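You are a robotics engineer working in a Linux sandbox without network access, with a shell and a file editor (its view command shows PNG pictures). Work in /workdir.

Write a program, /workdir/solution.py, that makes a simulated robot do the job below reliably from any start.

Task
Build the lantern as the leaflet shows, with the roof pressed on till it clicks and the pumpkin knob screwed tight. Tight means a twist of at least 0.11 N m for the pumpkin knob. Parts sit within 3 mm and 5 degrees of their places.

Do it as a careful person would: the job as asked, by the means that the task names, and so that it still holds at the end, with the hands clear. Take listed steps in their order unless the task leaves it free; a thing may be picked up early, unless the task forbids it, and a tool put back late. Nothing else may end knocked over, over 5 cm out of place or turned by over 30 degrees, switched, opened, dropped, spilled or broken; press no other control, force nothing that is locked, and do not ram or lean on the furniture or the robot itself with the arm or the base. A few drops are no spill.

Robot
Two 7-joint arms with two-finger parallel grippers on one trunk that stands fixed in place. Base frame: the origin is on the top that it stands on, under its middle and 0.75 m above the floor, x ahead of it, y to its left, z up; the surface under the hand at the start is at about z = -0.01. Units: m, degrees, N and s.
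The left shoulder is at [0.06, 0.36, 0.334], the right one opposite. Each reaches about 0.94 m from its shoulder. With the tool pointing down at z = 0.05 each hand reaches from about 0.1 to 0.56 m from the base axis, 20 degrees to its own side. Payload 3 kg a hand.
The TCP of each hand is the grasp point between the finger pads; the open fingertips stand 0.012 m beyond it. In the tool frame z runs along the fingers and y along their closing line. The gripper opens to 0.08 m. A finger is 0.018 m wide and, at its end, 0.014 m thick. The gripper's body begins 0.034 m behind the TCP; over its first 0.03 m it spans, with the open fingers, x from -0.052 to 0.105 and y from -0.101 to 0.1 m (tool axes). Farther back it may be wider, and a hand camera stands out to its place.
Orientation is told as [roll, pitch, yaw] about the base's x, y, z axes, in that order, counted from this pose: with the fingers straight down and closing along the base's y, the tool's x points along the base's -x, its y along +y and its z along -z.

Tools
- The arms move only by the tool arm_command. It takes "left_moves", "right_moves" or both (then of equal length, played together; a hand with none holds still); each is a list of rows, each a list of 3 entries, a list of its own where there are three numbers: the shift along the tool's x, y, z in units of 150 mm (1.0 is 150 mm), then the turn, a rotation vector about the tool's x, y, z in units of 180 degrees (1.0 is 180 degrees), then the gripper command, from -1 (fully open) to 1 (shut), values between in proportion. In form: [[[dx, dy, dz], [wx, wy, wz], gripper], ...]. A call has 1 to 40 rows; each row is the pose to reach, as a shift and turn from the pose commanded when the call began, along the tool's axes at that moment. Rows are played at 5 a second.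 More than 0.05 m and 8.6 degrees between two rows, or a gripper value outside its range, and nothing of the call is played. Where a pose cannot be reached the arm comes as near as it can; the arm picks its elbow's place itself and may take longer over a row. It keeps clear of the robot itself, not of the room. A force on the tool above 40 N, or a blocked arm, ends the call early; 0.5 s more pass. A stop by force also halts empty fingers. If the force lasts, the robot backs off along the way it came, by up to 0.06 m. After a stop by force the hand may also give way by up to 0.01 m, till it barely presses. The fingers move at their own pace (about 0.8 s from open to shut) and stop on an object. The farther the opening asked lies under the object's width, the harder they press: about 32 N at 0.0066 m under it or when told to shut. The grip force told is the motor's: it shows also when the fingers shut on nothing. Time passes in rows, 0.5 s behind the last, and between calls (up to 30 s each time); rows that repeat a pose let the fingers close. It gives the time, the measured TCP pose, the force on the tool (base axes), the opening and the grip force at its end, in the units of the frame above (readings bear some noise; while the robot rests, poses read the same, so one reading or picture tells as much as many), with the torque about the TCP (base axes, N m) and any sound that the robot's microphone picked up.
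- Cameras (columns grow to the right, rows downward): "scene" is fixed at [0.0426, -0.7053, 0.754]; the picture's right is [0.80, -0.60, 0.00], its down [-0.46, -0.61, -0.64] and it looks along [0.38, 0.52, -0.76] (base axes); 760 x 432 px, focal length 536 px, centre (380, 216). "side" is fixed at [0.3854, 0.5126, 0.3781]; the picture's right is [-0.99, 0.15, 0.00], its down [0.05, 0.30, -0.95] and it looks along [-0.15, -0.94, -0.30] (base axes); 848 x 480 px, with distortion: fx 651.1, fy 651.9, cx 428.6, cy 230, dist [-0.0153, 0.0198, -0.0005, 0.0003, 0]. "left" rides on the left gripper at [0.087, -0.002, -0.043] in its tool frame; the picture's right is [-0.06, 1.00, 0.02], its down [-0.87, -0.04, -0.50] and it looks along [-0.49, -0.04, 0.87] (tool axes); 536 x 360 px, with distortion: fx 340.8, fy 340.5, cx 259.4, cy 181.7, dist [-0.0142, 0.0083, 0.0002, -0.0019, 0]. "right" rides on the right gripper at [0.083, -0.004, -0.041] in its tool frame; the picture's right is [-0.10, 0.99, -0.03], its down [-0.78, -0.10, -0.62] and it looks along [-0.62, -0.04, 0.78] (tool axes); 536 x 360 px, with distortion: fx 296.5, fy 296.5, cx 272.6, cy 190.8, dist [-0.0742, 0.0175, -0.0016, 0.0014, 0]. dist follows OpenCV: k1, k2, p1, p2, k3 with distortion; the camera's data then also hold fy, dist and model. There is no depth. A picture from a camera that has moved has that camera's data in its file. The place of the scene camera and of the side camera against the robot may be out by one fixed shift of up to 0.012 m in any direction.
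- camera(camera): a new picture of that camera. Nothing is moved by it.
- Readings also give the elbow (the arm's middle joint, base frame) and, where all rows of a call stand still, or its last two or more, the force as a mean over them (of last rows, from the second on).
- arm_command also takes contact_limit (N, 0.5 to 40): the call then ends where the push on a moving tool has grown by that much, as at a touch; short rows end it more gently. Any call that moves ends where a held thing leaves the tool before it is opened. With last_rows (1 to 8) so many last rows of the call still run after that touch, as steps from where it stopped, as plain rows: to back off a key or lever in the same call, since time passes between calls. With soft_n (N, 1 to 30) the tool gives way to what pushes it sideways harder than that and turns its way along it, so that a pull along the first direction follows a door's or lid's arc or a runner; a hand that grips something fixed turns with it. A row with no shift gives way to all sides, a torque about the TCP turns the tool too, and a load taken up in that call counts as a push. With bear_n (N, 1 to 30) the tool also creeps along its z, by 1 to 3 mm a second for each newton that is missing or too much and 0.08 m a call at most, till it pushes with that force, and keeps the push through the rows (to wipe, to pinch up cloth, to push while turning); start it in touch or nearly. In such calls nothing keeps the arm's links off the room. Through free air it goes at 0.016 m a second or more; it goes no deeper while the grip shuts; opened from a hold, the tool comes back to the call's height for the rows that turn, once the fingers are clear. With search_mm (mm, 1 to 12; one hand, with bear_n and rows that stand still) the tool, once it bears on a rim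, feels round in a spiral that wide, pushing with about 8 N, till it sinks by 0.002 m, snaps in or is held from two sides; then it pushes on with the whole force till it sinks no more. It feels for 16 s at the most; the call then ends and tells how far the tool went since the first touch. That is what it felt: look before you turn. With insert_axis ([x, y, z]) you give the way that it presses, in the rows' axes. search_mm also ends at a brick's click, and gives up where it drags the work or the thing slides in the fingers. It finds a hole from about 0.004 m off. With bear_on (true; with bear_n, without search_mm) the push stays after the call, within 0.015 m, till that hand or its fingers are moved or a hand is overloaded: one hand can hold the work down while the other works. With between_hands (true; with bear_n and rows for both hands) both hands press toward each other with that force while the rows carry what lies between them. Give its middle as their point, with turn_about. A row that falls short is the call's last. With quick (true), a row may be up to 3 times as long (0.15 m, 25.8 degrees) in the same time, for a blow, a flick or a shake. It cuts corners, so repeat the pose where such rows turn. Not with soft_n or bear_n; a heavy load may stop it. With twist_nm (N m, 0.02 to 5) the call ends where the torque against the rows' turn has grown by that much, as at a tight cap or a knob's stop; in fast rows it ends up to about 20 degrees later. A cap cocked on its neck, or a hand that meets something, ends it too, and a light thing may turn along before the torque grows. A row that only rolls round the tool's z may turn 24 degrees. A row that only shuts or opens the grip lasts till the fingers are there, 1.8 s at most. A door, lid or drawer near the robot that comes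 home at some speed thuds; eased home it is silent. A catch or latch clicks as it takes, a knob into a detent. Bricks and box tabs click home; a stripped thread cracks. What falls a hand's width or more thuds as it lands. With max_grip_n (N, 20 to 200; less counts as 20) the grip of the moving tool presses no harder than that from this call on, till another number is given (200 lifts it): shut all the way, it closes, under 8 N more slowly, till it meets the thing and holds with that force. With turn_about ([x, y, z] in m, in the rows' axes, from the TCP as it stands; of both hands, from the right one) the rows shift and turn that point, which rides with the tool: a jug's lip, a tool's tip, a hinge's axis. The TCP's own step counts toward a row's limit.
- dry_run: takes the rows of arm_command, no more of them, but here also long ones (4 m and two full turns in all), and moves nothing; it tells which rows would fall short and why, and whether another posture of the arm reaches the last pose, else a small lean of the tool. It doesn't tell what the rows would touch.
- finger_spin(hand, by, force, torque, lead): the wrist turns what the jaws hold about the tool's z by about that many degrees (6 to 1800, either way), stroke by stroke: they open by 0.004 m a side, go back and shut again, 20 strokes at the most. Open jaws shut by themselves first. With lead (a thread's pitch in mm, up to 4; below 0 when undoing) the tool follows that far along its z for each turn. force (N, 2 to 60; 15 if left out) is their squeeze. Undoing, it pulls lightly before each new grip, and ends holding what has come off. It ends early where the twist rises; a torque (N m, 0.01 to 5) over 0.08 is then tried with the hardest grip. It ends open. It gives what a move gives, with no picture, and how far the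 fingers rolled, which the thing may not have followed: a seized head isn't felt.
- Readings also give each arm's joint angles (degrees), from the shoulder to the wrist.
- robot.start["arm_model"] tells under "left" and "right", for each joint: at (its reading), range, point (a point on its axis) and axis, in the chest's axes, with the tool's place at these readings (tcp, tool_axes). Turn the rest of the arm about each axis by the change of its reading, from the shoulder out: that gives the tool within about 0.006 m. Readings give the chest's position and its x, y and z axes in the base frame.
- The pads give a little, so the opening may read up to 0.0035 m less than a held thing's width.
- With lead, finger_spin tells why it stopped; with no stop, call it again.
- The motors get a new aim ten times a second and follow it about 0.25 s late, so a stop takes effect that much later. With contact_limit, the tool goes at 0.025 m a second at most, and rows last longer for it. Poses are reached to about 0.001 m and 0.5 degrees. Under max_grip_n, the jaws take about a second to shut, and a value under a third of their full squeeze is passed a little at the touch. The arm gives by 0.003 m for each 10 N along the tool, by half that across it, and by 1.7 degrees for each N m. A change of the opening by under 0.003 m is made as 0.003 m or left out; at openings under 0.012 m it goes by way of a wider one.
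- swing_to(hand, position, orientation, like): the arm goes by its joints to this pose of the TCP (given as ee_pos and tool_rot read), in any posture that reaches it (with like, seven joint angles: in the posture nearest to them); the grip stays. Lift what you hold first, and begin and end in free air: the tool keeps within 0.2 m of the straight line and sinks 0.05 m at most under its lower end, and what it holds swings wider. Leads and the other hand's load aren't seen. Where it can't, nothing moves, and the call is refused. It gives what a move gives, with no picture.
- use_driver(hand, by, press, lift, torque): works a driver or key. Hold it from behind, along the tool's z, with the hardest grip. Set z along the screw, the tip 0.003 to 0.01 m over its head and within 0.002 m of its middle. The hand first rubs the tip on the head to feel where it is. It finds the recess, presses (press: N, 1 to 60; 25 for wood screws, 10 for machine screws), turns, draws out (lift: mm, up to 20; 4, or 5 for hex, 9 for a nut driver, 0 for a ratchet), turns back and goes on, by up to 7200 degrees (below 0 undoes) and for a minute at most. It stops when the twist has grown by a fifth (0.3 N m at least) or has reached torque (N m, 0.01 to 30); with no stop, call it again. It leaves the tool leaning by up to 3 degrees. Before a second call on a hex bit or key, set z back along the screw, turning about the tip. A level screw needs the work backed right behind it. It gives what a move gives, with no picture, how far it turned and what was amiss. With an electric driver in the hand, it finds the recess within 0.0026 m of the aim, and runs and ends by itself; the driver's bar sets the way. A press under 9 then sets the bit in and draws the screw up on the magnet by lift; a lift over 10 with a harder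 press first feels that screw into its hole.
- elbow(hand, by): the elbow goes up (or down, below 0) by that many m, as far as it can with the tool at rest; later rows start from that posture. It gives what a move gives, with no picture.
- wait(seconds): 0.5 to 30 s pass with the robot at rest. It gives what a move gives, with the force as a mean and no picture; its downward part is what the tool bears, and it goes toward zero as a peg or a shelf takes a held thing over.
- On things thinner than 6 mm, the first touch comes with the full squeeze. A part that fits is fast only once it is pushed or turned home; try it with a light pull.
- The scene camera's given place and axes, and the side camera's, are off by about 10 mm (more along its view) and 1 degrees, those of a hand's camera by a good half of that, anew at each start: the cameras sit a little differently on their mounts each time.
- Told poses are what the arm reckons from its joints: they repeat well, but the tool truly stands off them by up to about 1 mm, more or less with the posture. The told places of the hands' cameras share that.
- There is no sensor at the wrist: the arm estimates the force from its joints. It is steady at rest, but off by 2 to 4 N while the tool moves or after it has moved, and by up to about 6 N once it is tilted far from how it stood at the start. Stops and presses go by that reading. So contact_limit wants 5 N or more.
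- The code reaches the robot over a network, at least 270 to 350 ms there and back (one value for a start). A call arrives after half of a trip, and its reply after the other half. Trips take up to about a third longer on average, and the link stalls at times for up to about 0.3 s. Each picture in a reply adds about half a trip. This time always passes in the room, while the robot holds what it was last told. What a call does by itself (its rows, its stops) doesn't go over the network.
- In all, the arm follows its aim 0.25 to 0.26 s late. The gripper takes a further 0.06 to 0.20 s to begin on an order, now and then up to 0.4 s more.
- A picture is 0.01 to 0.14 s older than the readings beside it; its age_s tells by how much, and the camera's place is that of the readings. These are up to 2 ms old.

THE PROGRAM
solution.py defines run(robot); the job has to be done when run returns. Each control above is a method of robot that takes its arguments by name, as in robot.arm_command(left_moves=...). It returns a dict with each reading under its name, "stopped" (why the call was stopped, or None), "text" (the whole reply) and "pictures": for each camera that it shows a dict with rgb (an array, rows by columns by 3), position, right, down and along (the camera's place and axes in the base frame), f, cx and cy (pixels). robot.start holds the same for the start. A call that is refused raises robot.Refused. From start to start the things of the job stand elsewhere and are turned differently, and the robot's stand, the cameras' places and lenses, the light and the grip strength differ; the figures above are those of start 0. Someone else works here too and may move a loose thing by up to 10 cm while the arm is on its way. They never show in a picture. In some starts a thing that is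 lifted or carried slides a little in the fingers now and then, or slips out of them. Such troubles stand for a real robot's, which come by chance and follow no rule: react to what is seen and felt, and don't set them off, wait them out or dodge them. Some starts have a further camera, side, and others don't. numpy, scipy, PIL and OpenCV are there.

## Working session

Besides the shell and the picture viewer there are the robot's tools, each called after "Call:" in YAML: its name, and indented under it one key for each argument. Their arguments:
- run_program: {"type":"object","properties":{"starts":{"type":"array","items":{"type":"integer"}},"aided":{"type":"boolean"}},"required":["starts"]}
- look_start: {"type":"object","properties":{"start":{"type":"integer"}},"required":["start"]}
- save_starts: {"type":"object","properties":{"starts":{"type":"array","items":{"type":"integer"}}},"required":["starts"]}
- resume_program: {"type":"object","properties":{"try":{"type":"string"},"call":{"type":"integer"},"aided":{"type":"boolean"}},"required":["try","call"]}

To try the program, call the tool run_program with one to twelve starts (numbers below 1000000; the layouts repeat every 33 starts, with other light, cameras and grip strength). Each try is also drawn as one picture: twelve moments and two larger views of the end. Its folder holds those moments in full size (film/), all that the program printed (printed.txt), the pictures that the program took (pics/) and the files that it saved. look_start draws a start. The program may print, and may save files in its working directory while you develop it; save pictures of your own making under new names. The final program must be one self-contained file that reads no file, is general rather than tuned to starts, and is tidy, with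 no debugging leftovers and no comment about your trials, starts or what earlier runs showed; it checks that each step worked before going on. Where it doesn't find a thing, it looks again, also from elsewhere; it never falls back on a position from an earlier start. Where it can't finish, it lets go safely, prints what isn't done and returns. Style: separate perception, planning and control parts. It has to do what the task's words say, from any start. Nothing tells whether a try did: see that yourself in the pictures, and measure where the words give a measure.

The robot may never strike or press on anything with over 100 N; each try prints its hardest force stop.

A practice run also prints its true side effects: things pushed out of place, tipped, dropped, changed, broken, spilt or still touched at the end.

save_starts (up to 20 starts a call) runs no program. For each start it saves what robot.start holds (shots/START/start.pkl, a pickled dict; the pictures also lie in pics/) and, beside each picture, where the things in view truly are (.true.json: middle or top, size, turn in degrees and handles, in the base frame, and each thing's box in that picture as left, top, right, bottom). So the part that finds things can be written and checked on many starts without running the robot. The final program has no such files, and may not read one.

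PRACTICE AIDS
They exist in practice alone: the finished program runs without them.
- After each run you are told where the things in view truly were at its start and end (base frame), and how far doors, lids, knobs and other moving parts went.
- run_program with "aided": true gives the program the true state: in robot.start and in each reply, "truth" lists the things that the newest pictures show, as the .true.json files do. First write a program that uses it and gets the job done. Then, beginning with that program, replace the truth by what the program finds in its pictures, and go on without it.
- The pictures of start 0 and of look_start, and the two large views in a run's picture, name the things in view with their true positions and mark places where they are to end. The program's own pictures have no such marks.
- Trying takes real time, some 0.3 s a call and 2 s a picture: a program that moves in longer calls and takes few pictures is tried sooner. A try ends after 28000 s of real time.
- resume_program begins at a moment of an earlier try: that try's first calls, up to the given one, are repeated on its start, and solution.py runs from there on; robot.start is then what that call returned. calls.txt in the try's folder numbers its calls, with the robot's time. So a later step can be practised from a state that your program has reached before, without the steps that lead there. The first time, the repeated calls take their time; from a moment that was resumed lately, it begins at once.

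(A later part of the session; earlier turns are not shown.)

```bash
cd /workdir && cat src/00_head.py src/12_parts.py src/31_grasps.py
```

```text
"""Builds the toy lantern: candle, four panes, roof and pumpkin knob.

The file has four parts: geometry, perception, planning and control.
Lengths are in metres and angles in radians, except where the robot is spoken to.
"""
import itertools
from collections import namedtuple
from contextlib import suppress

import cv2
import numpy as np
from scipy import ndimage
from scipy.optimize import linear_sum_assignment
from scipy.spatial import ConvexHull, cKDTree
from scipy.spatial.transform import Rotation

# ======================================================================================
# GEOMETRY
# ======================================================================================

MM = 0.001
DEG = np.pi / 180
HANDS = ("left", "right")
UP = np.array([0.0, 0.0, 1.0])
TOOL_DOWN = np.diag([-1.0, 1.0, -1.0])
TABLE = np.array([(-0.1, -1.0), (0.7, 0.5)])  # the corners of the area that is searched
FENCE = np.array([(-0.4, -1.0), (0.62, 0.9)])  # the arms stay in here, clear of the walls
TALLEST = 0.28  # no thing on the table is higher


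def other(hand):
    return HANDS[1 - HANDS.index(hand)]


def wrap(angle, period=2 * np.pi):
    return (angle + period / 2) % period - period / 2


def unit(v):
    return v / np.maximum(np.linalg.norm(v, axis=-1, keepdims=True), 1e-12)


def ramp(x, zero, one):
    return np.clip((x - zero) / (one - zero), 0, 1)


def turn(axis, angle):
    """Rotation matrices about coordinate axis 0, 1 or 2; the angle may be an array."""
    c, s = np.cos(angle), np.sin(angle)
    i, j = (axis + 1) % 3, (axis + 2) % 3
    rot = np.zeros(np.shape(angle) + (3, 3))
    rot[..., axis, axis] = 1
    rot[..., i, i], rot[..., j, j], rot[..., i, j], rot[..., j, i] = c, c, -s, s
    return rot


def rot_exp(vector):
    return Rotation.from_rotvec(vector).as_matrix()


def rot_log(rot):
    return Rotation.from_matrix(rot).as_rotvec()


def pose(position=(0, 0, 0), rot=np.eye(3)):
    """4 x 4 poses from positions and rotations."""
    position, rot = np.asarray(position, float), np.asarray(rot, float)
    out = np.zeros(np.broadcast_shapes(position.shape[:-1], rot.shape[:-2]) + (4, 4))
    out[..., :3, :3], out[..., :3, 3], out[..., 3, 3] = rot, position, 1
    return out


def inverse(p):
    rot = np.swapaxes(p[..., :3, :3], -1, -2)
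    return pose(-(rot @ p[..., :3, 3:])[..., 0], rot)


def apply(p, points):
    return np.asarray(points) @ p[:3, :3].T + p[:3, 3]


def shifted(p, shift):
    """The pose moved along the base's axes."""
    return pose(p[..., :3, 3] + shift, p[..., :3, :3])


def nudge(step):
    """The pose for a step of three shifts and a rotation vector."""
    return pose(step[:3], rot_exp(step[3:]))


def blend(a, b, share):
    """The pose that share of the way from a to b."""
    step = inverse(a) @ b
    return a @ nudge(share * np.append(step[:3, 3], rot_log(step[:3, :3])))


def upright(x, y, z, yaw=0.0):
    return pose((x, y, z), turn(2, yaw))


def looking(eyes, target, downs):
    """Poses at the eyes with z toward the target and y as near as can be to downs."""
    along = unit(target - eyes)
    right = unit(np.cross(downs, along))
    return pose(eyes, np.stack([right, np.cross(along, right), along], axis=-1))


def yaw_of(p):
    return np.arctan2(p[1, 0], p[0, 0])


def lean_of(p):
    return np.arccos(np.clip(p[2, 2], -1, 1))


def gap(a, b):
    """Distance and angle between two poses."""
    return (np.linalg.norm(a[:3, 3] - b[:3, 3]),
            np.linalg.norm(rot_log(a[:3, :3].T @ b[:3, :3])))


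def thinned(points, cell):
    return points[np.unique(np.round(points[:, :3] / cell), axis=0, return_index=True)[1]]


BLACK, GLOSSY, STEEL, ORANGE, YELLOW, GREEN, PURPLE, CREAM, GOLD, WOOD, VIVID = range(11)
FLOOR, RING_TOP, POST_TOP, SLOT, ROOF_SEAT = 0.014, 0.0205, 0.092, 0.048, 0.085
BOSS_TOP, STUD_TOP = 0.0534, 0.062
PANE_HALF, PANE_TOP = 0.0445, 0.077
HOLDER_SLOTS = [pose((0, y, 0.007)) for y in (-0.069, -0.023, 0.023, 0.069)]

# In the leaflet's order, which also runs clockwise round the frame as seen from above.
PANES = {"yellow pane": YELLOW, "purple pane": PURPLE, "green pane": GREEN, "orange pane": ORANGE}

WIDTHS = {"candle": 0.038, "roof": 0.035, "knob": 0.03, **dict.fromkeys(PANES, 0.003)}  # where the fingers go

# A dark spot of each pane's picture, as (x, z), where a pane that is upside down would be clear.
# The cobweb looks the same both ways up.
MOTIFS = {"yellow pane": (0.02, 0.021), "purple pane": (0.019, 0.047),
          "green pane": (0, PANE_TOP / 2), "orange pane": (0.004, 0.019)}

# Where each part belongs, in the order of the work: (the part that takes it, its pose there).
SEATS = {"candle": ("frame", pose(FLOOR * UP)),
         **{name: ("frame", pose(rot=turn(2, -k * np.pi / 2)) @ pose((0, SLOT, FLOOR))) for k, name in enumerate(PANES)},
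         "roof": ("frame", pose(ROOF_SEAT * UP)), "knob": ("roof", pose(BOSS_TOP * UP))}


def frame_shape():
    solids = [squared(BLACK, [(0.058, 0), (0.058, FLOOR - MM), (0.057, FLOOR)]),
              turned(GOLD, [(0.0235, RING_TOP - 0.3 * MM), (0.0235, RING_TOP)], 48),
              turned(BLACK, [(0.0195, RING_TOP), (0.0195, RING_TOP + 0.01 * MM)], 48)]
    post, inner, rib, wall = (0.045, 0.055), (0.0415, 0.046), (0.0415, 0.051), (0.05, 0.055)
    solids += [block(BLACK, xs, ys, (FLOOR, POST_TOP - 0.3 * MM), yaw) for yaw in np.arange(4) * np.pi / 2
               for xs, ys in ((post, post), (inner, inner), (rib, wall), (wall, rib))]
    return Shape(*solids)


SHAPES = {
    "frame": frame_shape(),
    "holder": Shape(block(WOOD, (-0.04, 0.04), (-0.088, 0.088), (0, 0.018))),
    "roof": Shape(squared(GLOSSY, [(0.061, 0), (0.061, 0.0095), (0.02, 0.033)]),
                  turned(GLOSSY, [(0.0178, 0.033), (0.0178, BOSS_TOP - 0.002), (0.0162, BOSS_TOP)]),
                  turned(STEEL, [(0.0025, BOSS_TOP), (0.0025, STUD_TOP)], 16)),
    "candle": Shape(turned(CREAM, [(0.019, 0), (0.019, 0.055)], 48),
                    turned(GOLD, [(0.002, 0.053), (0.0045, 0.06), (0.0007, 0.071)], 12)),
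    "knob": Shape(turned(ORANGE, [(0.0157 * np.cos(a), 0.013 + 0.012 * np.sin(a))
                                  for a in np.linspace(-1.2, 1.2, 9)], 24),
                  turned(ORANGE, [(0.0098, 0), (0.0098, 0.006)], 24),
                  turned(GREEN, [(0.0026, 0.022), (0.0021, 0.029)], 12)),
    **{name: Shape(block(colour, (-PANE_HALF, PANE_HALF), (-0.0015, 0.0015), (0, PANE_TOP), gloss=16 * DEG))
       for name, colour in PANES.items()},
}
FULL_HOLDER = Shape(Solid(VIVID, SHAPES["holder"].solids[0].corners),
                    *(Solid(VIVID, apply(slot, SHAPES["green pane"].solids[0].corners)) for slot in HOLDER_SLOTS))


# height: of the grip on the part; lift: of the part over its seat when it arrives; entry: how deep it goes in.
Handling = namedtuple("Handling", "height lift entry")
HANDLING = {"candle": Handling(0.046, 0.11, RING_TOP - FLOOR),
            "roof": Handling(0.047, 0.05, POST_TOP - ROOF_SEAT),
            "knob": Handling(0.013, 0.045, STUD_TOP - BOSS_TOP),
            **dict.fromkeys(PANES, Handling(0.065, 0.11, POST_TOP - FLOOR))}
APPROACH, RETREAT, NEAR, HOP, HOVER = 0.085, 0.045, 0.03, 0.015, 0.005
STROKE, LEAD = np.linspace(60, -60, 7) * DEG, MM / (2 * np.pi)  # the knob's turn for each grip, and its thread
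FINGERTIPS = np.array([0.009, 0.01, 0.012])  # a corner of the shut fingers, in the tool's frame

# Ways to hold a part where it has that width, plainest first: for each cost, a row of tool poses in the part's frame.
Grips = namedtuple("Grips", "width costs tools")


def opening_for(width):
    return float(np.clip(width + 0.013, 0.026, 0.08)) if width else 0.0


def backed(tool, distance):
    return tool @ pose(-distance * UP)


def both_ways(*values):
    return np.unique(np.outer(values, (-1, 1)))


def mixes(*choices):
    """One array for each set of choices; together they run through all combinations."""
    return np.array(list(itertools.product(*choices))).T


def spins(count):
    return pose(rot=turn(2, np.arange(count) * 2 * np.pi / count))


def holds_at(x, z, tilt, roll, back):
    """Tool poses that point at (x, 0, z) from above, tilted, rolled and drawn back; in millimetres and degrees."""
    return (pose(np.column_stack([x, 0 * x, z]) * MM, turn(0, roll * DEG) @ turn(1, tilt * DEG))
            @ pose(np.outer(back, MM * UP), TOOL_DOWN))


def grasps(name):
    """The grips with which a part can be set down."""
    if name in PANES:
        tilts, rolls, shifts, backs = (0, 10, 20, 30, 45), (0,), (0, 15, 28), (0, 6)
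    elif name == "knob":
        tilts, rolls, shifts, backs = (0, 10, 18, 24, 28, 36, 44, 52), (0, 8), (0, 4), (3.5, 8)
    elif name == "candle":
        tilts, rolls, shifts, backs = (0, 15, 25, 35, 45, 60), (0,), (0, 4), (0, 7)
    else:
        tilts, rolls, shifts, backs = (0, 10, 20), (0,), (0,), (0, 2.5)
    x, z, tilt, roll, back = mixes(both_ways(*shifts), [HANDLING[name].height / MM],
                                   both_ways(*tilts), both_ways(*rolls), backs)
    costs = 0.3 * (tilt != 0) + (tilt / 40) ** 2 + abs(roll) / 15 + np.sqrt(abs(x) / 30) + (back - backs[0]) / 8
    holds = holds_at(x, z, tilt, roll, back)[np.argsort(costs), None]
    return Grips(WIDTHS[name], np.sort(costs), spins(2 if name in PANES else 24) @ holds)


def plain_grasp(name):
    return grasps(name).tools[0, 0]


def makeshift_grasps(name):
    """Further sets of grips, for a part that lies badly or goes from hand to hand.

    The first set comes from all sides. A pane has a second, by its edges, for when it lies flat.
    """
    def grips(width, xs, zs, tilts=range(0, 360, 15), rolls=(0,), backs=(0,)):
        holds = holds_at(*mixes(xs, zs, tilts, rolls, backs))
        holds = holds[between(carried(holds, Arm.HAND), SHAPES[name].balls) > -0.004]
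        return Grips(width, np.full(len(holds), 3.0), holds[:, None] @ spins(2))

    if name in PANES:
        return [grips(WIDTHS[name], both_ways(0, 32), (12, 38.5, 65)),
                grips(PANE_TOP, both_ways(0, 16, 30), (38.5,), (0,), both_ways(90), (10.7,))]
    return [] if name == "roof" else [grips(WIDTHS[name], (0,), (13,) if name == "knob" else (10, 27), backs=(3.5,))]


def sliding_grips(name, place, way):
    """Slanted grips that are only good for sliding a part that way over the table.

    The candle is taken by its top. On the knob or a lying pane the shut fingertips are set, from just above.
    """
    if name == "candle":
        x, z, tilt, roll, back = mixes(both_ways(4), (49,), range(-60, 61, 10), both_ways(0, 10, 20), (6,))
        width, tools = 0.041, spins(72) @ holds_at(x, z, tilt, roll, back)[:, None]
    else:
        spot = 0.011 * UP - 0.007 * way
        if name in PANES:
            spot = 0.002 * UP + 0.026 * unit(way - (way @ place[:3, 1]) * place[:3, 1])
        tilt, roll = mixes(range(-50, 51, 10), both_ways(0, 14, 21, 28, 35))
        hands = spins(72) @ pose(rot=turn(0, roll * DEG) @ turn(1, tilt * DEG) @ TOOL_DOWN)[:, None]
        hover = pose(apply(place, SHAPES[name].solids[0].middle) + spot + HOVER * UP)
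        width, tools = 0.0, inverse(place) @ hover @ hands @ pose(np.sign(hands[..., 2, :3].round(3)) * FINGERTIPS)
    costs = (tilt / 35) ** 2 + abs(roll) / 20
    return Grips(width, np.sort(costs), tools[np.argsort(costs)])
```

```bash
cd /workdir && cat src/32_planner.py
```

```text
# A hand holds the named part with the grasp and brings it to the place; the postures start with a hover.
Move = namedtuple("Move", "cost hand name width grasp place postures")
HOPELESS = 20  # the cost of a move for which there is no way


def cheapest(moves):
    return min(filter(None, moves), key=lambda move: move.cost, default=None)


def price(move, most=np.inf):
    return most if move is None else min(move.cost, most)


def batches(costs, size):
    """Slices of growing length through rising costs, each with its least cost."""
    start, most = 0, 16 * size
    while start < len(costs):
        yield costs[start], slice(start, start + size)
        start, size = start + size, min(2 * size, most)


def best_move(name, grips, place, judge):
    """The cheapest move with one of the grips, or None. The judge gives costs and postures for a hand and holds."""
    best = None
    for (least, batch), hand in itertools.product(batches(grips.costs, 1), HANDS):
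        if least > price(best):
            break
        costs, postures = judge(hand, grips.tools[batch])
        costs += grips.costs[batch, None]
        k = np.unravel_index(costs.argmin(), costs.shape)
        if costs[k] < price(best):
            best = Move(costs[k], hand, name, grips.width, grips.tools[batch][k], place, postures[k])
    return best


class Planner:
    """Chooses hands, grasps, postures and points of view."""

    def __init__(self, arms, scene):
        self.arms, self.scene = arms, scene
        self.refused = {hand: [] for hand in HANDS}
        shapes = np.array([(0, -25, 0, -115, 0, 95, 0), (0, -10, 0, -50, 0, 80, 0)]) * DEG
        self.parks = {hand: np.array([shape + np.eye(7)[0] * arm.outward * bearing * DEG
                                      for shape in shapes for bearing in (0, 25, 50, 75, 100)])
                      for hand, arm in arms.items()}

    def space(self, hand, opening, other_q=None, without=()):
        """The room for one arm and its load; with no posture given, the other arm is expected to make way."""
        arm, neighbour, scene = self.arms[hand], self.arms[other(hand)], self.scene
        fixed, held = [POLE, neighbour.foot], scene.held(hand)
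        if other_q is not None:
            fixed.append(neighbour.balls(other_q).reshape(-1, 4) + (0, 0, 0, 0.01))
        load = carried(inverse(scene.grasp(held)), SHAPES[held].balls) if held and held not in without else []
        plates = [arm.plate, neighbour.plate] if scene.caution else []
        points = np.vstack([scene.obstacles([held, *without]), POLE_FOOT.skin, *plates])
        return Space(arm, opening, load, points, scene.level() if scene.mapped else TALLEST,
                     np.vstack(fixed), np.vstack([arm.keep_out, neighbour.keep_out]))

    def room_between(self, hand, postures, other_postures):
        """The gap between a run of postures of the hand's arm and each of the other arm's postures."""
        balls = self.arms[hand].balls(postures)
        return np.stack([between(balls, rest).min(-1) for rest in self.arms[other(hand)].balls(other_postures)], -1)

    def resting_postures(self, hand, q, other_postures):
        """The postures in which the arm is out of the other's way, best first."""
        parks = self.parks[hand]
        costs = (3 * crowding(self.room_between(other(hand), other_postures, parks), 0.02, 0.15)
                 + 0.3 * np.linalg.norm(parks - q, axis=1))
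        return parks[np.argsort(costs)[:np.isfinite(costs).sum()]]

    def _reach(self, hand, space, track, roll=0.0):
        tracks = np.stack(track, -3)
        flat = tracks.reshape((-1,) + tracks.shape[-3:])
        costs, postures = space.reach(flat, roll)
        live = np.isfinite(costs)
        costs[live] += crowding(self.room_between(hand, postures[live], self.parks[other(hand)]).max(-1), 0.025, 0.07)
        for tool in self.refused[hand]:
            costs += 8 * ramp(np.linalg.norm((flat[:, -1] - tool) * (1, 1, 1, 15), axis=(1, 2)), 0.5, 0)
        return costs.reshape(tracks.shape[:-3]), postures.reshape(tracks.shape[:-2] + (7,))

    def _picks(self, hand, space, name, source, holds):
        tools = source @ holds
        costs, postures = self._reach(hand, space, [backed(tools, APPROACH), backed(tools, NEAR),
                                                    shifted(tools, HOP * UP), tools])
        live = np.isfinite(costs) & (tools[..., 2, 2] > -0.999) & (name not in PANES)
        for distance in (NEAR, APPROACH):
            swept = carried(shifted(source, HOP * UP - distance * tools[live, :3, 2]), SHAPES[name].balls)
            costs[live] += crowding(space.gaps(swept).min(-1), -0.003, 0.005)
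        return costs, postures

    def _placings(self, hand, space, name, tools, final):
        screwed = final and name == "knob"
        track = [shifted(tools, share * HANDLING[name].lift * UP) for share in (1, 0.4, 0)]
        costs, postures = self._reach(hand, space, track, screwed * (STROKE[0] + 10 * DEG))
        if final and name in ("roof", "knob"):
            square = (tools[..., 2, 2] < -np.cos(7 * DEG))
            costs += np.where(square, 0, np.inf if screwed else 4)
        if screwed:
            costs += crowding(space.hand_room(tools[..., None, :, :] @ pose(rot=turn(2, STROKE))).min(-1), 0.003, 0.025)
        return costs, postures

    def _arrivals(self, hand, space, name, goal, holds, final=True):
        """The cost of setting the part down with each of the holds, turned in the best of the ways that look alike."""
        costs = self._placings(hand, space, name, goal @ holds, final)[0]
        return np.tile(costs.reshape(len(costs), SYMMETRY[name], -1).min(1), SYMMETRY[name])

    def transfer(self, name, source, goal, final=True, grips=None):
        """The best way to take the part at the source and set it down at the goal; either may be left out."""
        grips = grips or grasps(name)
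        spaces = {hand: self.space(hand, opening_for(grips.width), without=[name]) for hand in HANDS}
        if name == "knob" and final and goal is not None:
            grips = Grips(grips.width, grips.costs[:1], grips.tools[:1])

        def judge(hand, holds):
            costs, postures = np.zeros(holds.shape[:2]), np.zeros(holds.shape[:2])
            if source is not None:
                costs, postures = self._picks(hand, spaces[hand], name, source, holds)
            live = np.isfinite(costs).any(1)
            if goal is not None and live.any():
                costs[live] += self._arrivals(hand, spaces[hand], name, goal, holds[live], final)
            return costs, postures

        return best_move(name, grips, goal, judge)

    def retrieve(self, name):
        """The best way to get the part into a hand at all."""
        best = None
        for grips in (grasps(name), *makeshift_grasps(name)):
            if grips.costs[0] < price(best):
                best = cheapest([best, self.transfer(name, self.scene.place(name), None, grips=grips)])
        return best

    def set_down(self, hand, name, width, grasp, place, final):
        """The best way for the hand to have the part at the place with that grasp, or None."""
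        goals = place @ spins(SYMMETRY[name])
        costs, postures = self._placings(hand, self.space(hand, width + 0.01, without=[name]), name, goals @ grasp, final)
        k = costs.argmin()
        return Move(costs[k], hand, name, width, grasp, goals[k], postures[k]) if costs[k] < np.inf else None

    def floor_plan(self, without):
        """All that stands on the table but for one thing, as seen from above."""
        feet = [arm.shoulder + 0.08 * spins(48)[:, :3, 0] for arm in self.arms.values()]
        return cKDTree(np.vstack([self.scene.obstacles([without]), POLE_FOOT.skin, *feet])[:, :2])

    def free_spots(self, name, count=8):
        """Places where the part could stand clear of everything and is easy to reach."""
        spots = table_grid([(0.1, -0.75), (0.46, 0.3)], 0.01, self.scene.level()).reshape(-1, 3)
        room = self.floor_plan(name).query(spots[:, :2])[0] - np.linalg.norm(SHAPES[name].skin[:, :2], axis=1).max()
        reaches = np.array([np.linalg.norm((spots - arm.shoulder)[:, :2], axis=1) for arm in self.arms.values()])
        cost = crowding(room, 0.01, 0.07) + crowding(reaches.min(0), 0.2, 0.34) + ramp(reaches.max(0), 0.68, 0.79)
        chosen = []
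        while len(chosen) < count and np.isfinite(cost).any():
            chosen.append(spots[cost.argmin()])
            cost[np.linalg.norm(spots - chosen[-1], axis=1) < 0.07] = np.inf
        return [pose(spot) for spot in chosen]

    def relay(self, name):
        """The best way to bring the part to a free spot from which it can be fitted."""
        source, seat = self.scene.place(name), self.scene.seat(name)
        best, pick = None, price(self.transfer(name, source, None))
        onward = [(price(self.transfer(name, spot, seat)), spot) for spot in self.free_spots(name) if pick < np.inf]
        for cost, spot in sorted(onward, key=lambda entry: entry[0]):
            if cost + pick + 1 < price(best):
                move = self.transfer(name, source, spot, False)
                if cost + price(move) < price(best):
                    best = move._replace(cost=cost + move.cost)
        return best

    def _meeting(self, name, holds):
        """Moves that bring the hands to the part in the air, each hand with its (width, grasp); or None."""
        wrists = [backed(holds[hand][1], 0.2)[:3, 3] for hand in HANDS]
        across, sideways = unit(wrists[0] - wrists[1]), np.array([0, 1.0, 0])
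        x, y, z, swivel, spin = mixes((0.28, 0.4), both_ways(0, 0.12), (0.22, 0.36), both_ways(0, 30), range(0, 360, 30))
        facing = rot_exp(np.pi * unit(across + sideways + 1e-6))
        places = (pose(np.column_stack([x, y, z]), turn(2, swivel * DEG) @ turn(1, spin * DEG) @ facing)
                  @ pose(-SHAPES[name].middle))
        costs, postures = 2 * z, {hand: np.zeros((len(z), 2, 7)) for hand in HANDS}
        for hand, (width, grasp) in holds.items():
            live = np.isfinite(costs)
            track = [backed(places[live] @ grasp, distance) for distance in (APPROACH, 0)]
            extra, postures[hand][live] = self._reach(hand, self.space(hand, 0.08, without=[name]), track)
            costs[live] += extra
        for k in np.argsort(costs)[:np.isfinite(costs).sum()]:
            left, right = (self.arms[hand].balls(postures[hand][k]) for hand in HANDS)
            if min(between(a[:, :Arm.LINK_BALLS], b.reshape(-1, 4)).min() for a, b in ((left, right), (right, left))) > 0.04:
                return [Move(costs[k], hand, name, *holds[hand], places[k], postures[hand][k]) for hand in holds]
        return None

    def handover(self, giver, name):
        """Moves of the giver and the taker that leave the part in a grasp for its seat, or else with its top free."""
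        scene, taker, options = self.scene, other(giver), []
        held, opening = scene.grasp(name), opening_for(WIDTHS[name])
        giving = np.vstack([carried(backed(held, distance), self.arms[giver].gripper(opening_for(scene.held_width)))
                            for distance in (0, NEAR)])
        for last, grips in zip((True, False), (grasps(name), *makeshift_grasps(name))):
            rooms = [between(carried(backed(grips.tools, distance), self.arms[taker].gripper(opening)), giving)
                     for distance in (0, NEAR, APPROACH)]
            costs = grips.costs[:, None] + 3 * crowding(np.min(rooms, axis=0), 0.008, 0.03)
            live = np.isfinite(costs).any(1)
            if last and live.any():
                space = self.space(taker, opening, without=[name])
                costs[live] += self._arrivals(taker, space, name, scene.seat(name), grips.tools[live])
            elif not last:
                costs += 3 - grips.tools[..., 2, 2]
            options += [(costs[k], grips.tools[k]) for k in zip(*np.nonzero(costs < np.inf))]
        meetings = (self._meeting(name, {giver: (scene.held_width, held), taker: (WIDTHS[name], grasp)})
                    for _, grasp in sorted(options, key=lambda option: option[0])[:10])
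        return next(filter(None, meetings), None)

    def trouble(self, name):
        """How hard it is to get the part to its seat. A pane cannot be set down on the way, only handed over."""
        seat = self.scene.seat(name)
        direct = price(self.transfer(name, self.scene.place(name), seat)) if name in PANES else np.inf
        if direct < 8:
            return direct
        return min(direct, price(self.retrieve(name), HOPELESS) + 6 * (name in PANES)
                   + 2 * price(self.transfer(name, None, seat), HOPELESS))

    def _drag(self, carrier, handle, shift):
        """The best way to shift a thing, by itself or by a part that stands in it."""
        source = self.scene.place(handle)
        grips = sliding_grips(handle, source, unit(shift)) if handle == carrier else grasps(handle)
        spaces = {(hand, part): self.space(hand, opening_for(grips.width), without=[part])
                  for hand in HANDS for part in {carrier, handle}}

        def judge(hand, holds):
            tools = source @ holds
            track = [backed(tools, APPROACH), backed(shifted(tools, shift + HOP * UP), RETREAT),
                     shifted(tools, shift), shifted(tools, shift / 2), tools]
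            costs, postures = self._reach(hand, spaces[hand, carrier], track)
            return costs + crowding(spaces[hand, handle].hand_room(tools), 0.002, 0.025), postures

        return best_move(handle, grips, shifted(source, shift), judge)

    def _shifts(self, carrier, length):
        """Shifts that keep a thing clear of the others. The holder goes only lengthwise and stays near its place."""
        place = self.scene.belief.place(carrier)
        homeward = (self.scene.homes[carrier] - place[:3, 3]) * (1, 1, 0)
        if carrier == "holder":
            shifts = np.outer(both_ways(0.6, 1) * length, place[:3, 1])
            shifts = shifts[np.linalg.norm(shifts - homeward, axis=1) < 0.043]
        else:
            shifts = homeward * (carrier == "frame") + length * spins(8 if carrier == "frame" else 16)[:, :3, 0]
        plan, skin = self.floor_plan(carrier), apply(place, SHAPES[carrier].balls[:, :3])
        tracks = skin + np.linspace(0, 1, 4)[:, None, None] * shifts[:, None, None]
        close = ramp(plan.query(tracks[..., :2])[0], 0.012, 0)
        return shifts[np.all([(x <= x[:, :1] + 0.1).all(1) for x in (close.max(2), close.sum(2))], axis=0)]

    def _eased(self, name, carrier, shift):
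        """The trouble with the part after that shift of the carrier."""
        belief = self.scene.belief
        start, belief.poses[carrier] = belief.poses[carrier], shifted(belief.poses[carrier], shift)
        trouble, belief.poses[carrier] = self.trouble(name), start
        return trouble

    def shove(self, name):
        """A short drag of the part itself, the holder or the frame that makes the part much easier to fit, or None."""
        belief, now = self.scene.belief, self.trouble(name)
        pane, stuck = name in PANES, now >= HOPELESS
        lies = belief.parents[name] == "table" and (abs(belief.place(name)[2, 1]) > 0.8 if pane else name != "roof")
        stages = ([[(name, 0.04), (name, 0.06)], [(name, 0.1)]] * bool(lies and (stuck or now > 12 and not pane))
                  + [[("holder", 0.04), ("frame", 0.036)]] * bool(now > (5 if pane else 9))
                  + [[("frame", 0.07)], [("frame", 0.11)]] * bool(stuck))
        handles = {"holder": belief.children("holder"), name: [name],
                   "frame": ["roof"] if "roof" in belief.children("frame") else belief.children("frame")}
        for stage in stages:
            options = [(self._eased(name, carrier, shift), carrier, shift) for carrier, length in stage
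                       if handles[carrier] for shift in self._shifts(carrier, length)]
            for trouble, carrier, shift in sorted(options, key=lambda option: option[0]):
                if trouble < now - (8 if stuck else 2):
                    move = cheapest(self._drag(carrier, handle, shift) for handle in handles[carrier])
                    if price(move) < now - 1:
                        return move
        return None

    def viewpoints(self, hand, q, other_postures, targets, distance, wish):
        """Postures from which the hand's camera sees the target points, best first.

        The wish gives a cost to each direction from the targets to the camera.
        """
        arm, middle = self.arms[hand], targets.mean(0)
        space = self.space(hand, 0.08, other_postures)
        bearing, rise, far = mixes(range(0, 360, 20), (14, 27, 42, 58, 75), (1, 1.3, 1.75))
        outward = (turn(2, bearing * DEG) @ turn(1, -rise * DEG))[:, :, 0]
        eyes = middle + distance * far[:, None] * outward
        rays = targets[:, None] + np.linspace(0.05, 0.9, 16)[:, None] * (eyes[:, None] - targets)[:, :, None]
        rays = np.pad(rays, ((0, 0),) * 3 + ((0, 1),))
        neighbour = self.arms[other(hand)]
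        bodies = np.vstack([neighbour.foot, neighbour.balls(other_postures[-1], neighbour.hand)])
        hidden = (between(rays, bodies) < 0.003) | (space.gaps(rays[:, :, 7:]).min(-1) < 0.007)
        merits = np.repeat(wish(outward) + 5 * hidden.mean(1) + 1.5 * (far - 1), 6)
        tools = (looking(eyes, middle, -UP)[:, None] @ spins(6) @ inverse(arm.bracket)).reshape(-1, 4, 4)
        merits += crowding(space.hand_room(tools), 0.02, space.PLENTY)
        order, found = np.argsort(merits)[:np.isfinite(merits).sum()], []
        for least, batch in batches(merits[order], 40):
            if sum(cost < least + 1 for cost, _ in found) >= 4:
                break
            costs, postures = space.reach(tools[order[batch], None])
            costs += merits[order[batch]] + 0.12 * np.linalg.norm(postures[:, 0] - q, axis=1)
            costs += crowding(space.arm_room(postures[:, 0]), 0.025, space.PLENTY)
            found += [entry for entry in zip(costs, postures[:, 0]) if entry[0] < np.inf]
        return [posture for _, posture in sorted(found, key=lambda entry: entry[0])[:6]]
```

```bash
cd /workdir && cat src/25_fallen.py src/28_scene.py src/42_mover.py
```

```text
def unexplained_colour(belief, view, name):
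    """Two maps at half size: how much a pixel speaks for or against the part, and the depth of the other parts."""
    camera, pixels = belief.camera(view), view.grid(2)
    rgb, ends = view.colours(pixels), camera[:3, 3] + unit(view.rays(camera, pixels)).reshape(-1, 3)
    depths, colours = np.stack([SHAPES[part].first_hit(apply(inverse(place), camera[:3, 3]), apply(inverse(place), ends))
                                for part, place in belief.places().items() if part != name], 1)
    explained = np.isfinite(depths.min(0)) * likenesses(np.choose(depths.argmin(0), colours), rgb.reshape(-1, 3))
    like = likeness(SHAPES[name].solids[0].colour, rgb)
    like = np.maximum(like, ndimage.binary_fill_holes(like > 0.4)) * (1 - 0.6 * explained.reshape(like.shape))
    return (like - 0.4).astype(np.float32), depths.min(0).reshape(like.shape).astype(np.float32)


def best_cover(belief, maps, solid, spot, rng, count=400):
    """The pose near the spot, in any attitude, in which the solid covers its colour best in the maps of the views."""
    points, normals = solid.patches(160, rng)
    middles, rots = np.tile(spot + 0.02 * UP, (count, 1)), rot_exp(rng.normal(0, 3, (count, 3)))
    for scatter in np.geomspace(1, 0.04, 16):
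        fresh = scatter * rng.random((count, 1))
        middles, rots = middles + rng.normal(0, 0.03, (count, 3)) * fresh, rot_exp(rng.normal(0, 0.7, (count, 3)) * fresh) @ rots
        middles[:, 2] = np.maximum(middles[:, 2], spot[2] - ((solid.corners - solid.middle) @ rots[:, 2].T).min(0))
        surface, scores = middles[:, None] + (points - solid.middle) @ np.swapaxes(rots, 1, 2), np.zeros(count)
        for view, (gain, depth) in maps.items():
            camera = belief.camera(view)
            (pixels, shown), sight = view.project(camera, surface), camera[:3, 3] - surface
            shown &= sample(depth, pixels / 2, cv2.INTER_NEAREST) > np.linalg.norm(sight, axis=-1)
            scores += (sample(gain, pixels / 2) * shown * (unit(sight) @ rots * normals).sum(-1).clip(0)).sum(1)
        fittest = np.argsort(-scores)[np.arange(count) // 6]
        middles, rots = middles[fittest], rots[fittest]
    return pose(middles[0], rots[0]) @ pose(-solid.middle)


def turned_over(name, place, axis, angle):
    middle = SHAPES[name].solids[0].middle
    return place @ pose(middle, turn(axis, angle)) @ pose(-middle)


def laid_flat(name, place, level):
    """The nearest pose in which the part lies on the table with one of its axes upright."""
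    axes, middle = np.vstack([place[:3, :3].T, -place[:3, :3].T]), SHAPES[name].solids[0].middle
    top = axes[axes[:, 2].argmax()]
    rot = rot_exp(unit(np.cross(top, UP)) * np.arccos(min(top[2], 1))) @ place[:3, :3]
    flat = pose(apply(place, middle), rot) @ pose(-middle)
    return shifted(flat, (level - apply(flat, SHAPES[name].skin)[:, 2].min()) * UP)


def stem_direction(belief, views, middle):
    """Where the knob's stem points: to where it is greener than any blend of orange and grey, else out of sight."""
    ways = unit(np.random.default_rng(0).normal(size=(2000, 3)))
    scores = np.zeros(len(ways))
    for view in views:
        camera = belief.camera(view)
        (pixels, shown), sight = view.project(camera, middle + 0.014 * ways), camera[:3, 3] - middle
        rgb, facing = view.colours(pixels), ways @ unit(sight)
        green = ramp(unit(rgb) @ unit(np.cross((1, 1, 1), np.median(rgb, axis=0))), 0.025, 0.12)
        scores += shown * (ramp(facing, -0.3, 0.1) + 0.1 * (1 + facing)) * (green - 0.1) / (sight @ sight)
    return unit(ways[np.argsort(-scores)[:10]].mean(0))


def sorted_out(belief, views, name, place):
    """Of the poses with this outline, the one that the part's markings speak for. A round part gets its y level."""
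    if name == "knob":
        middle = SHAPES[name].solids[0].middle
        there = apply(place, middle)
        place = looking(there, there + stem_direction(belief, views, there), place[:3, 1]) @ pose(-middle)
    if SYMMETRY[name] == 24:
        return place @ pose(rot=turn(2, np.arctan2(place[2, 1], place[2, 0])))
    if name not in PANES:
        return place
    spots = np.array([(side * MOTIFS[name][0], 0, MOTIFS[name][1]) for side in (-1, 1)])

    def brightness(guess):
        seen = [view.project(belief.camera(view), apply(guess, spots)) for view in views]
        return np.mean([view.colours(pixels).max(-1) * shown + 0.5 * ~shown for view, (pixels, shown) in zip(views, seen)])

    return min((place, turned_over(name, place, 1, np.pi)), key=lambda guess: brightness(guess) - 0.15 * guess[2, 2] ** 3)


def fallen_trials(prior, views, name):
    """Tests where a fallen part may be: in its seat, back in the holder, lying flat, or propped up anyhow."""
    rng, level = np.random.default_rng(len(views)), prior.place("table")[2, 3]
    others = [prior.poses[pane] for pane in prior.children("holder") if pane != name]
    slots = [slot for slot in HOLDER_SLOTS if name in PANES and all(gap(slot, there)[0] > 0.02 for there in others)]
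    niches = [(parent, prior.place(parent) @ local) for parent, local in [SEATS[name]] + [("holder", s) for s in slots]]

    def in_niches(guess):
        for parent, niche in niches:
            if gap(guess, niche)[0] < 0.012 and lean_of(guess) < 15 * DEG:
                share, belief = put_to_test(prior, views, name, parent, guess)
                yield 1.2 * share * (gap(belief.place(name), niche)[0] < 0.012), belief

    for _, niche in niches:
        yield from in_niches(niche)
    maps = {view: unexplained_colour(prior, view, name) for view in views}
    for spot in likely_spots(prior, views, name, 5):
        near = nearest_views(prior, views, spot, 4)
        cover = best_cover(prior, {view: maps[view] for view in near}, SHAPES[name].solids[0], spot, rng)
        for angle in (0, np.pi / 2 if name in PANES else np.pi):
            share, belief = put_to_test(prior, near, name, "table", turned_over(name, cover, 1, angle))
            foot = apply(belief.place(name), SHAPES[name].skin)[:, 2].min() - level
            if share > STILL_THERE and -0.008 < foot < (0.025 if name == "knob" else TALLEST):
                place = sorted_out(belief, near, name, belief.place(name))
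                share, belief = put_to_test(prior, near, name, "table", place)
                yield 0.9 * share, belief
                yield put_to_test(prior, near, name, "table", laid_flat(name, place, level))
                yield from in_niches(place)


class Scene:
    """What is known about the table: where the parts are and what else stands there."""

    STANCE = spread(0.5, 0.5, 0.5, 0.08, 0.08, 0.08)
    GRIP = spread(0.5, 0.1, 0.5, 0.15, 0.5, 0.15)

    def __init__(self):
        self.belief, self.stances, self.serial = Belief(), {}, itertools.count()
        self.clutter, self.mapped, self.homes, self.fallen = np.zeros((0, 4)), False, {}, set()
        self.missing = [name for name in CUES if name not in PANES]
        self.excuse, self.caution, self.held_width = 0.0, 1.0, 0.0
        self.belief.put("table", None, pose((0, 0, -0.005)), spread(0, 0, 8))
        for hand in HANDS:
            self.belief.put(hand, None, pose(), spread(4, 4, 5, 0.5, 0.5, 0.5))

    def level(self):
        return self.belief.place("table")[2, 3]

    def seat(self, name):
        return self.belief.place(SEATS[name][0]) @ SEATS[name][1]

    def place(self, name):
        """The part's pose; a pane that leans in the holder gives way, and counts as upright."""
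        place = self.belief.place(name)
        if self.belief.parents[name] != "holder":
            return place
        return upright(*apply(place, 0.005 * UP) - 0.005 * UP, yaw_of(place))

    def base_of(self, name):
        """The thing on the table that carries the part, or the part itself."""
        return self.belief.chain(name)[1]

    def held(self, hand):
        """The part in this hand, if any."""
        holds = hand in self.stances and self.belief.parents.get("grip") == self.stances[hand][0]
        return self.belief.children("grip")[0] if holds else None

    def grasp(self, name):
        """The tool's pose in the frame of the part that it holds."""
        return inverse(self.belief.poses["grip"] @ self.belief.poses[name])

    def stand(self, hand, q, told):
        """Notes a hand's posture. The error of its told pose changes as far as the posture does."""
        belief, node = self.belief, next(self.serial)
        if hand in self.stances:
            old, old_q, old_told = self.stances[hand]
            share = np.exp(-np.linalg.norm(q - old_q) / (200 * DEG) - 0.01)
            kept = blend(pose(), inverse(old_told) @ belief.poses[old], share)
            belief.put(node, None, told @ kept, self.STANCE * np.sqrt(1 - share ** 2))
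            belief.inherit(node, old, share)
            belief.parents = {child: node if parent == old else parent for child, parent in belief.parents.items()}
        else:
            belief.put(node, None, told, self.STANCE)
        self.stances[hand] = node, q, told
        return node

    def play(self, name):
        return play(name, self.belief.parents[name], self.belief.poses[name])

    def take(self, hand, name, grasp, width):
        self.belief.put("grip", self.stances[hand][0], pose(), self.GRIP)
        self.belief.put(name, "grip", inverse(grasp), np.zeros(6))
        self.fallen -= {name} - {"knob"}  # how a round knob sits in the fingers cannot be seen well enough
        self.held_width = width
        self.unsettle(name)

    def leave(self, name, parent, local):
        """Notes that the part now stands on the table or in another part."""
        if self.belief.parents[name] == "grip":
            self.belief.drop("grip")
        self.belief.put(name, parent, local, play(name, parent, local) / (1 + 2 * (parent == "roof")))

    def miss(self, name):
        """Notes that the thing that carries the part has to be found again."""
        if self.belief.parents[name] != "grip" and self.base_of(name) not in self.missing:
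            self.missing.append(self.base_of(name))

    def lose(self, name):
        """Notes that the part may have fallen."""
        self.leave(name, "table", pose(self.belief.place(name)[:3, 3] * (1, 1, 0)))
        self.fallen.add(name)
        self.miss(name)

    def unsettle(self, name, scale=1.0):
        """Allows for the part to have slipped in the fingers or to have been nudged."""
        parent = self.belief.parents[name]
        if parent == "grip":
            wobble = 3 * (self.held_width != WIDTHS[name])
            self.belief.loosen("grip", scale * spread(2, 0, 2, wobble, 0.3 if name == "knob" else 3))
            self.belief.loosen(name, scale * spread(0, 0, 0, yaw=4 * (name == "roof")))
        else:
            self.belief.loosen(self.base_of(name), scale * 0.3 * self.play(self.base_of(name)))
            if parent != "table":
                self.belief.loosen(name, min(scale, 1) * self.play(name))

    def update(self, views, names):
        """Takes in the views. Returns those of the named parts, and of their bases, that should show but do not."""
        trials, parents, doubtful = [], self.belief.parents, []
        bases = [self.base_of(name) for name in names if parents[name] != "grip"]
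        for reaches in ((12, 8, 5, 3, 2, 2), (30, 22, 15, 10, 6, 3, 2, 2)):
            for name in doubtful:
                self.unsettle(name, 3)
            belief, tally = fit(self.belief, views, self.belief.parts(), reaches)
            DEBUG("update", views, belief, tally, names)
            shares = {part: support(counts, self.excuse if parents[part] == "table" else 0.7) for part, counts in tally.items()}
            shown = [part for part, counts in tally.items() if counts[:, 1].sum() > 20]
            sought = [part for part in (*bases, *names) if part in shown or part in bases and part in names]
            trials.append((sum(support(tally[part]) for part in sought) - 0.09 * len(trials), self.belief.copy(), reaches, belief, shares))
            doubtful = [part for part in dict.fromkeys(sought) if support(tally[part]) < CONFIRMED]
            if not doubtful:
                break
        _, prior, reaches, self.belief, shares = max(trials, key=lambda trial: trial[0])
        confirmed = [part for part, share in shares.items() if share > STILL_THERE]
        if set(shown) - set(confirmed):
            self.belief = fit(prior, views, confirmed, reaches)[0]
        return [part for part in sought if part not in confirmed]

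    def lower(self, name, depth):
        """Notes that the part should have sunk by that much."""
        self.belief.poses[name] = shifted(self.belief.poses[name], -depth * UP)
        self.belief.loosen(name, np.pad((0.2, 0.2, 0.7), (0, 3)) * depth)

    def turned_along(self, views, angle):
        """Follows the frame, which may have turned clockwise by up to that angle. Returns how far it did."""
        self.age()
        before, trials = self.belief.poses["frame"], []
        group = [part for part in self.belief.parts() if "frame" in self.belief.chain(part)]
        for guess in np.arange(0, max(angle - 8 * DEG, -85 * DEG), -8 * DEG):
            prior = self.belief.copy()
            prior.poses["frame"] = before @ pose(rot=turn(2, guess))
            prior.loosen("frame", 0.3 * self.play("frame"))
            belief, tally = fit(prior, views, group, (12, 8, 5, 3, 2, 2))
            trials.append((support(np.vstack(list(tally.values()))), belief))
            DEBUG("update", views, belief, tally, [])
            if trials[-1][0] > 0.62:
                break
        self.belief = max(trials, key=lambda trial: trial[0])[1]
        return wrap(yaw_of(inverse(before) @ self.belief.poses["frame"]), np.pi / 2)

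    def age(self):
        """Lets old measurements fade, so that an error in them does not last."""
        belief, current = self.belief, [stance[0] for stance in self.stances.values()]
        for node in [node for node in belief.poses if isinstance(node, int) and node not in current]:
            belief.drop(node)
        for part in belief.children("table"):
            belief.loosen(part, 0.015 * self.play(part))
        for pane in belief.children("holder"):
            belief.loosen(pane, 0.25 * IN_HOLDER)

    def search(self, views, name):
        """Looks for a part anywhere on the table."""
        belief = find(self.belief, views, name, name in self.fallen)
        if belief:
            dragged = self.belief.place(name)[:3, 3] - self.homes[name] if name in self.homes else 0
            self.belief, self.homes[name] = belief, belief.place(name)[:3, 3] - dragged
            self.missing = [thing for thing in self.missing if thing != name]
        return belief is not None

    def obstacles(self, without=()):
        """Points on everything, but for the given nodes and what they carry."""
        parts = [part for part in self.belief.parts() if not set(self.belief.chain(part)) & set(without)]
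        return np.vstack([self.clutter[self.clutter[:, 3] <= self.caution, :3]]
                         + [apply(self.place(part), SHAPES[part].skin) for part in parts])


class Mover:
    """Brings the arms from posture to posture, clear of the things and of each other."""

    def __init__(self, rig, scene, planner):
        self.rig, self.scene, self.planner = rig, scene, planner
        self.rng = np.random.default_rng(0)

    def note(self, hand):
        self.scene.stand(hand, self.rig.joints(hand), self.rig.tool(hand))

    def space(self, hand):
        for side in filter(self.scene.held, HANDS):
            self.note(side)
        return self.planner.space(hand, self.rig.width(hand), self.rig.joints(other(hand)))

    def draw_back(self, hand):
        """Takes the hand up or back in a straight line, if that gives it more room."""
        rig, space, here = self.rig, self.space(hand), self.rig.aim[hand]
        slanted = turn(2, np.arange(8) * np.pi / 4) @ unit(np.array([1.0, 0, 1]))
        ways, lengths = np.vstack([UP, unit(UP - here[:3, 2]), -here[:3, 2], slanted]), np.arange(13) * 0.01
        tools = shifted(here, ways[:, None] * lengths[:, None]).reshape(-1, 4, 4)
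        q, reached = space.arm.follow(np.tile(rig.joints(hand), (len(tools), 1)), tools)
        room = space.swing_room(q).reshape(len(ways), -1)
        fine = (reached & (space.arm.margin(q) > DEG) & (q[:, 3] < -30 * DEG)).reshape(room.shape)
        fine = np.cumprod(fine & (room > min(room[0, 0] - 0.004, 0.01)), axis=1) > 0
        merit = np.minimum(room, 0.03) - 0.02 * lengths
        merit[-len(slanted):] -= 0.008
        best = np.where(fine, merit, -1).argmax()
        if best % len(lengths):
            rig.go(hand, tools[best], hold=0)

    def _swing(self, hand, goal):
        rig, avoided = self.rig, []
        while abs(goal - rig.joints(hand)).max() > DEG:
            self.draw_back(hand)
            route = self.space(hand).route(rig.joints(hand), goal, self.rng, avoided) if len(avoided) < 3 else None
            if route is None:
                return False
            avoided.append(rig.swing(hand, route))
            if avoided[-1] is None:
                break
        return True

    def park(self, hand, other_postures):
        """Rests the arm where it leaves room for these postures of the other."""
        parks = self.planner.resting_postures(hand, self.rig.joints(hand), other_postures)
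        return any(self._swing(hand, q) for q in parks[self.space(hand).swing_room(parks) > 0.015][:3])

    def travel(self, hand, postures):
        """Swings to the first of the postures, with the other arm clear of them all."""
        rig, neighbour = self.rig, other(hand)
        for attempt in range(3):
            if attempt == 2:
                self.park(hand, np.vstack([rig.joints(neighbour), self.planner.parks[neighbour]]))
            if attempt:
                clear = self.park(neighbour, np.vstack([postures, rig.joints(hand)]))
            else:
                clear = self.planner.room_between(hand, postures, rig.joints(neighbour)[None])[0] > 0.06
            if clear and self._swing(hand, postures[0]):
                return
        self.planner.refused[hand] += list(rig.arms[hand].tool(postures[[0, -1]]))
        raise NoWay(f"the {hand} arm finds no way")

    def visit(self, hand, postures):
        """Swings to the first of the postures to which there is a way, while the other arm stays."""
        return any(self._swing(hand, q) for q in postures)


class Watcher:
    """Points the hands' cameras at things and passes the pictures on to the scene."""

    def __init__(self, mover):
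        self.mover, self.rig, self.scene, self.planner = mover, mover.rig, mover.scene, mover.planner
        self.phases = itertools.count()

    def views(self, *hands):
        rig, views = self.rig, []
        rig.rest()
        for hand in hands:
            picture, bracket = rig.picture(hand), rig.arms[hand].bracket
            stance = self.scene.stand(hand, rig.joints(hand), camera_pose(picture) @ inverse(bracket))
            views.append(View(picture, hand, stance, bracket, rig.balls(), self.scene.belief.places()))
        return views

    def look(self, hands, *names):
        """Measures the parts afresh. Returns those that are not where they should be."""
        views = self.views(*hands)
        self.scene.age()
        return self.scene.update(views, names)

    def sweep(self):
        """Pictures of the whole table from above."""
        views, phase = [], next(self.phases)
        for hand, order in (("right", 1), ("left", -1)):
            if not self.scene.held(hand):
                tools = survey_poses(self.rig.arms[hand], phase)[::order, None]
                costs, postures = self.planner.space(hand, 0.08).reach(tools)
                for track in postures[np.isfinite(costs)]:
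                    with suppress(NoWay):
                        self.mover.travel(hand, track)
                        views += self.views(hand)
        return views

    def survey(self):
        """Finds all that is missing and maps what else stands on the table."""
        scene, views = self.scene, self.sweep()
        needed = [name for name in scene.belief.children("table") if name != "holder" or scene.belief.children(name)]
        for name in scene.update(views, needed):
            scene.miss(name)
        for name in list(scene.missing):
            scene.search(views, name)
        if scene.missing:
            scene.fallen |= set(scene.missing) & set(SEATS) & set(scene.homes)
            raise Setback("not found: " + ", ".join(scene.missing))
        scene.update(views, [])
        bodies = np.vstack([TRUNK] + [balls for arm in self.rig.arms.values()
                                     for balls in (arm.foot, np.insert(arm.plate - 0.01 * UP, 3, 0, axis=1))])
        if not any(map(scene.held, HANDS)):
            scene.clutter, scene.mapped = map_clutter(scene.belief, views, bodies, self.mover.rng), True
        scene.age()

    def aim(self, hand, targets, distance, wish, other_postures=()):
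        """Brings the hand's camera to where it sees the targets; the other arm stays. Tells whether it could."""
        others = np.array([*other_postures, self.rig.joints(other(hand))])
        return self.mover.visit(hand, self.planner.viewpoints(hand, self.rig.joints(hand), others, targets, distance, wish))

    def circle(self, name, distance):
        """Searches round a thing's last place, from above and from the sides. Tells whether it was found."""
        scene, rig, views, used = self.scene, self.rig, [], [-UP]
        last = apply(scene.belief.place(name), SHAPES[name].middle)
        targets = last + turn(2, np.arange(4) * np.pi / 2) @ (1, 0, 0.4) * 0.14 * distance
        hands = sorted((hand for hand in HANDS if not scene.held(hand)),
                       key=lambda hand: np.linalg.norm(rig.tool(hand)[:3, 3] - last))

        def wish(outward):
            return 6 * (1 - outward[:, 2]) + 6 * ramp((outward @ np.transpose(used)).max(1), 0.8, 1)

        for hand in (hands[0], hands[0], hands[-1], hands[-1]):
            self.mover.park(other(hand), rig.joints(hand)[None])
            if self.aim(hand, targets, distance, wish):
                views += self.views(hand)
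                used.append(unit(scene.belief.camera(views[-1])[:3, 3] - last))
                if len(views) > 1 and scene.search(views, name):
                    return True
        return False

    def relocate(self, name):
        """Finds a thing again that has moved. One that may have fallen over gets a closer look too."""
        scene = self.scene
        if not self.circle(name, 0.36):
            self.survey()
        if name in scene.fallen:
            self.circle(name, 0.16 + SHAPES[name].radius)
            if name not in PANES and lean_of(scene.belief.place(name)) < 3 * DEG:
                scene.fallen.remove(name)
```

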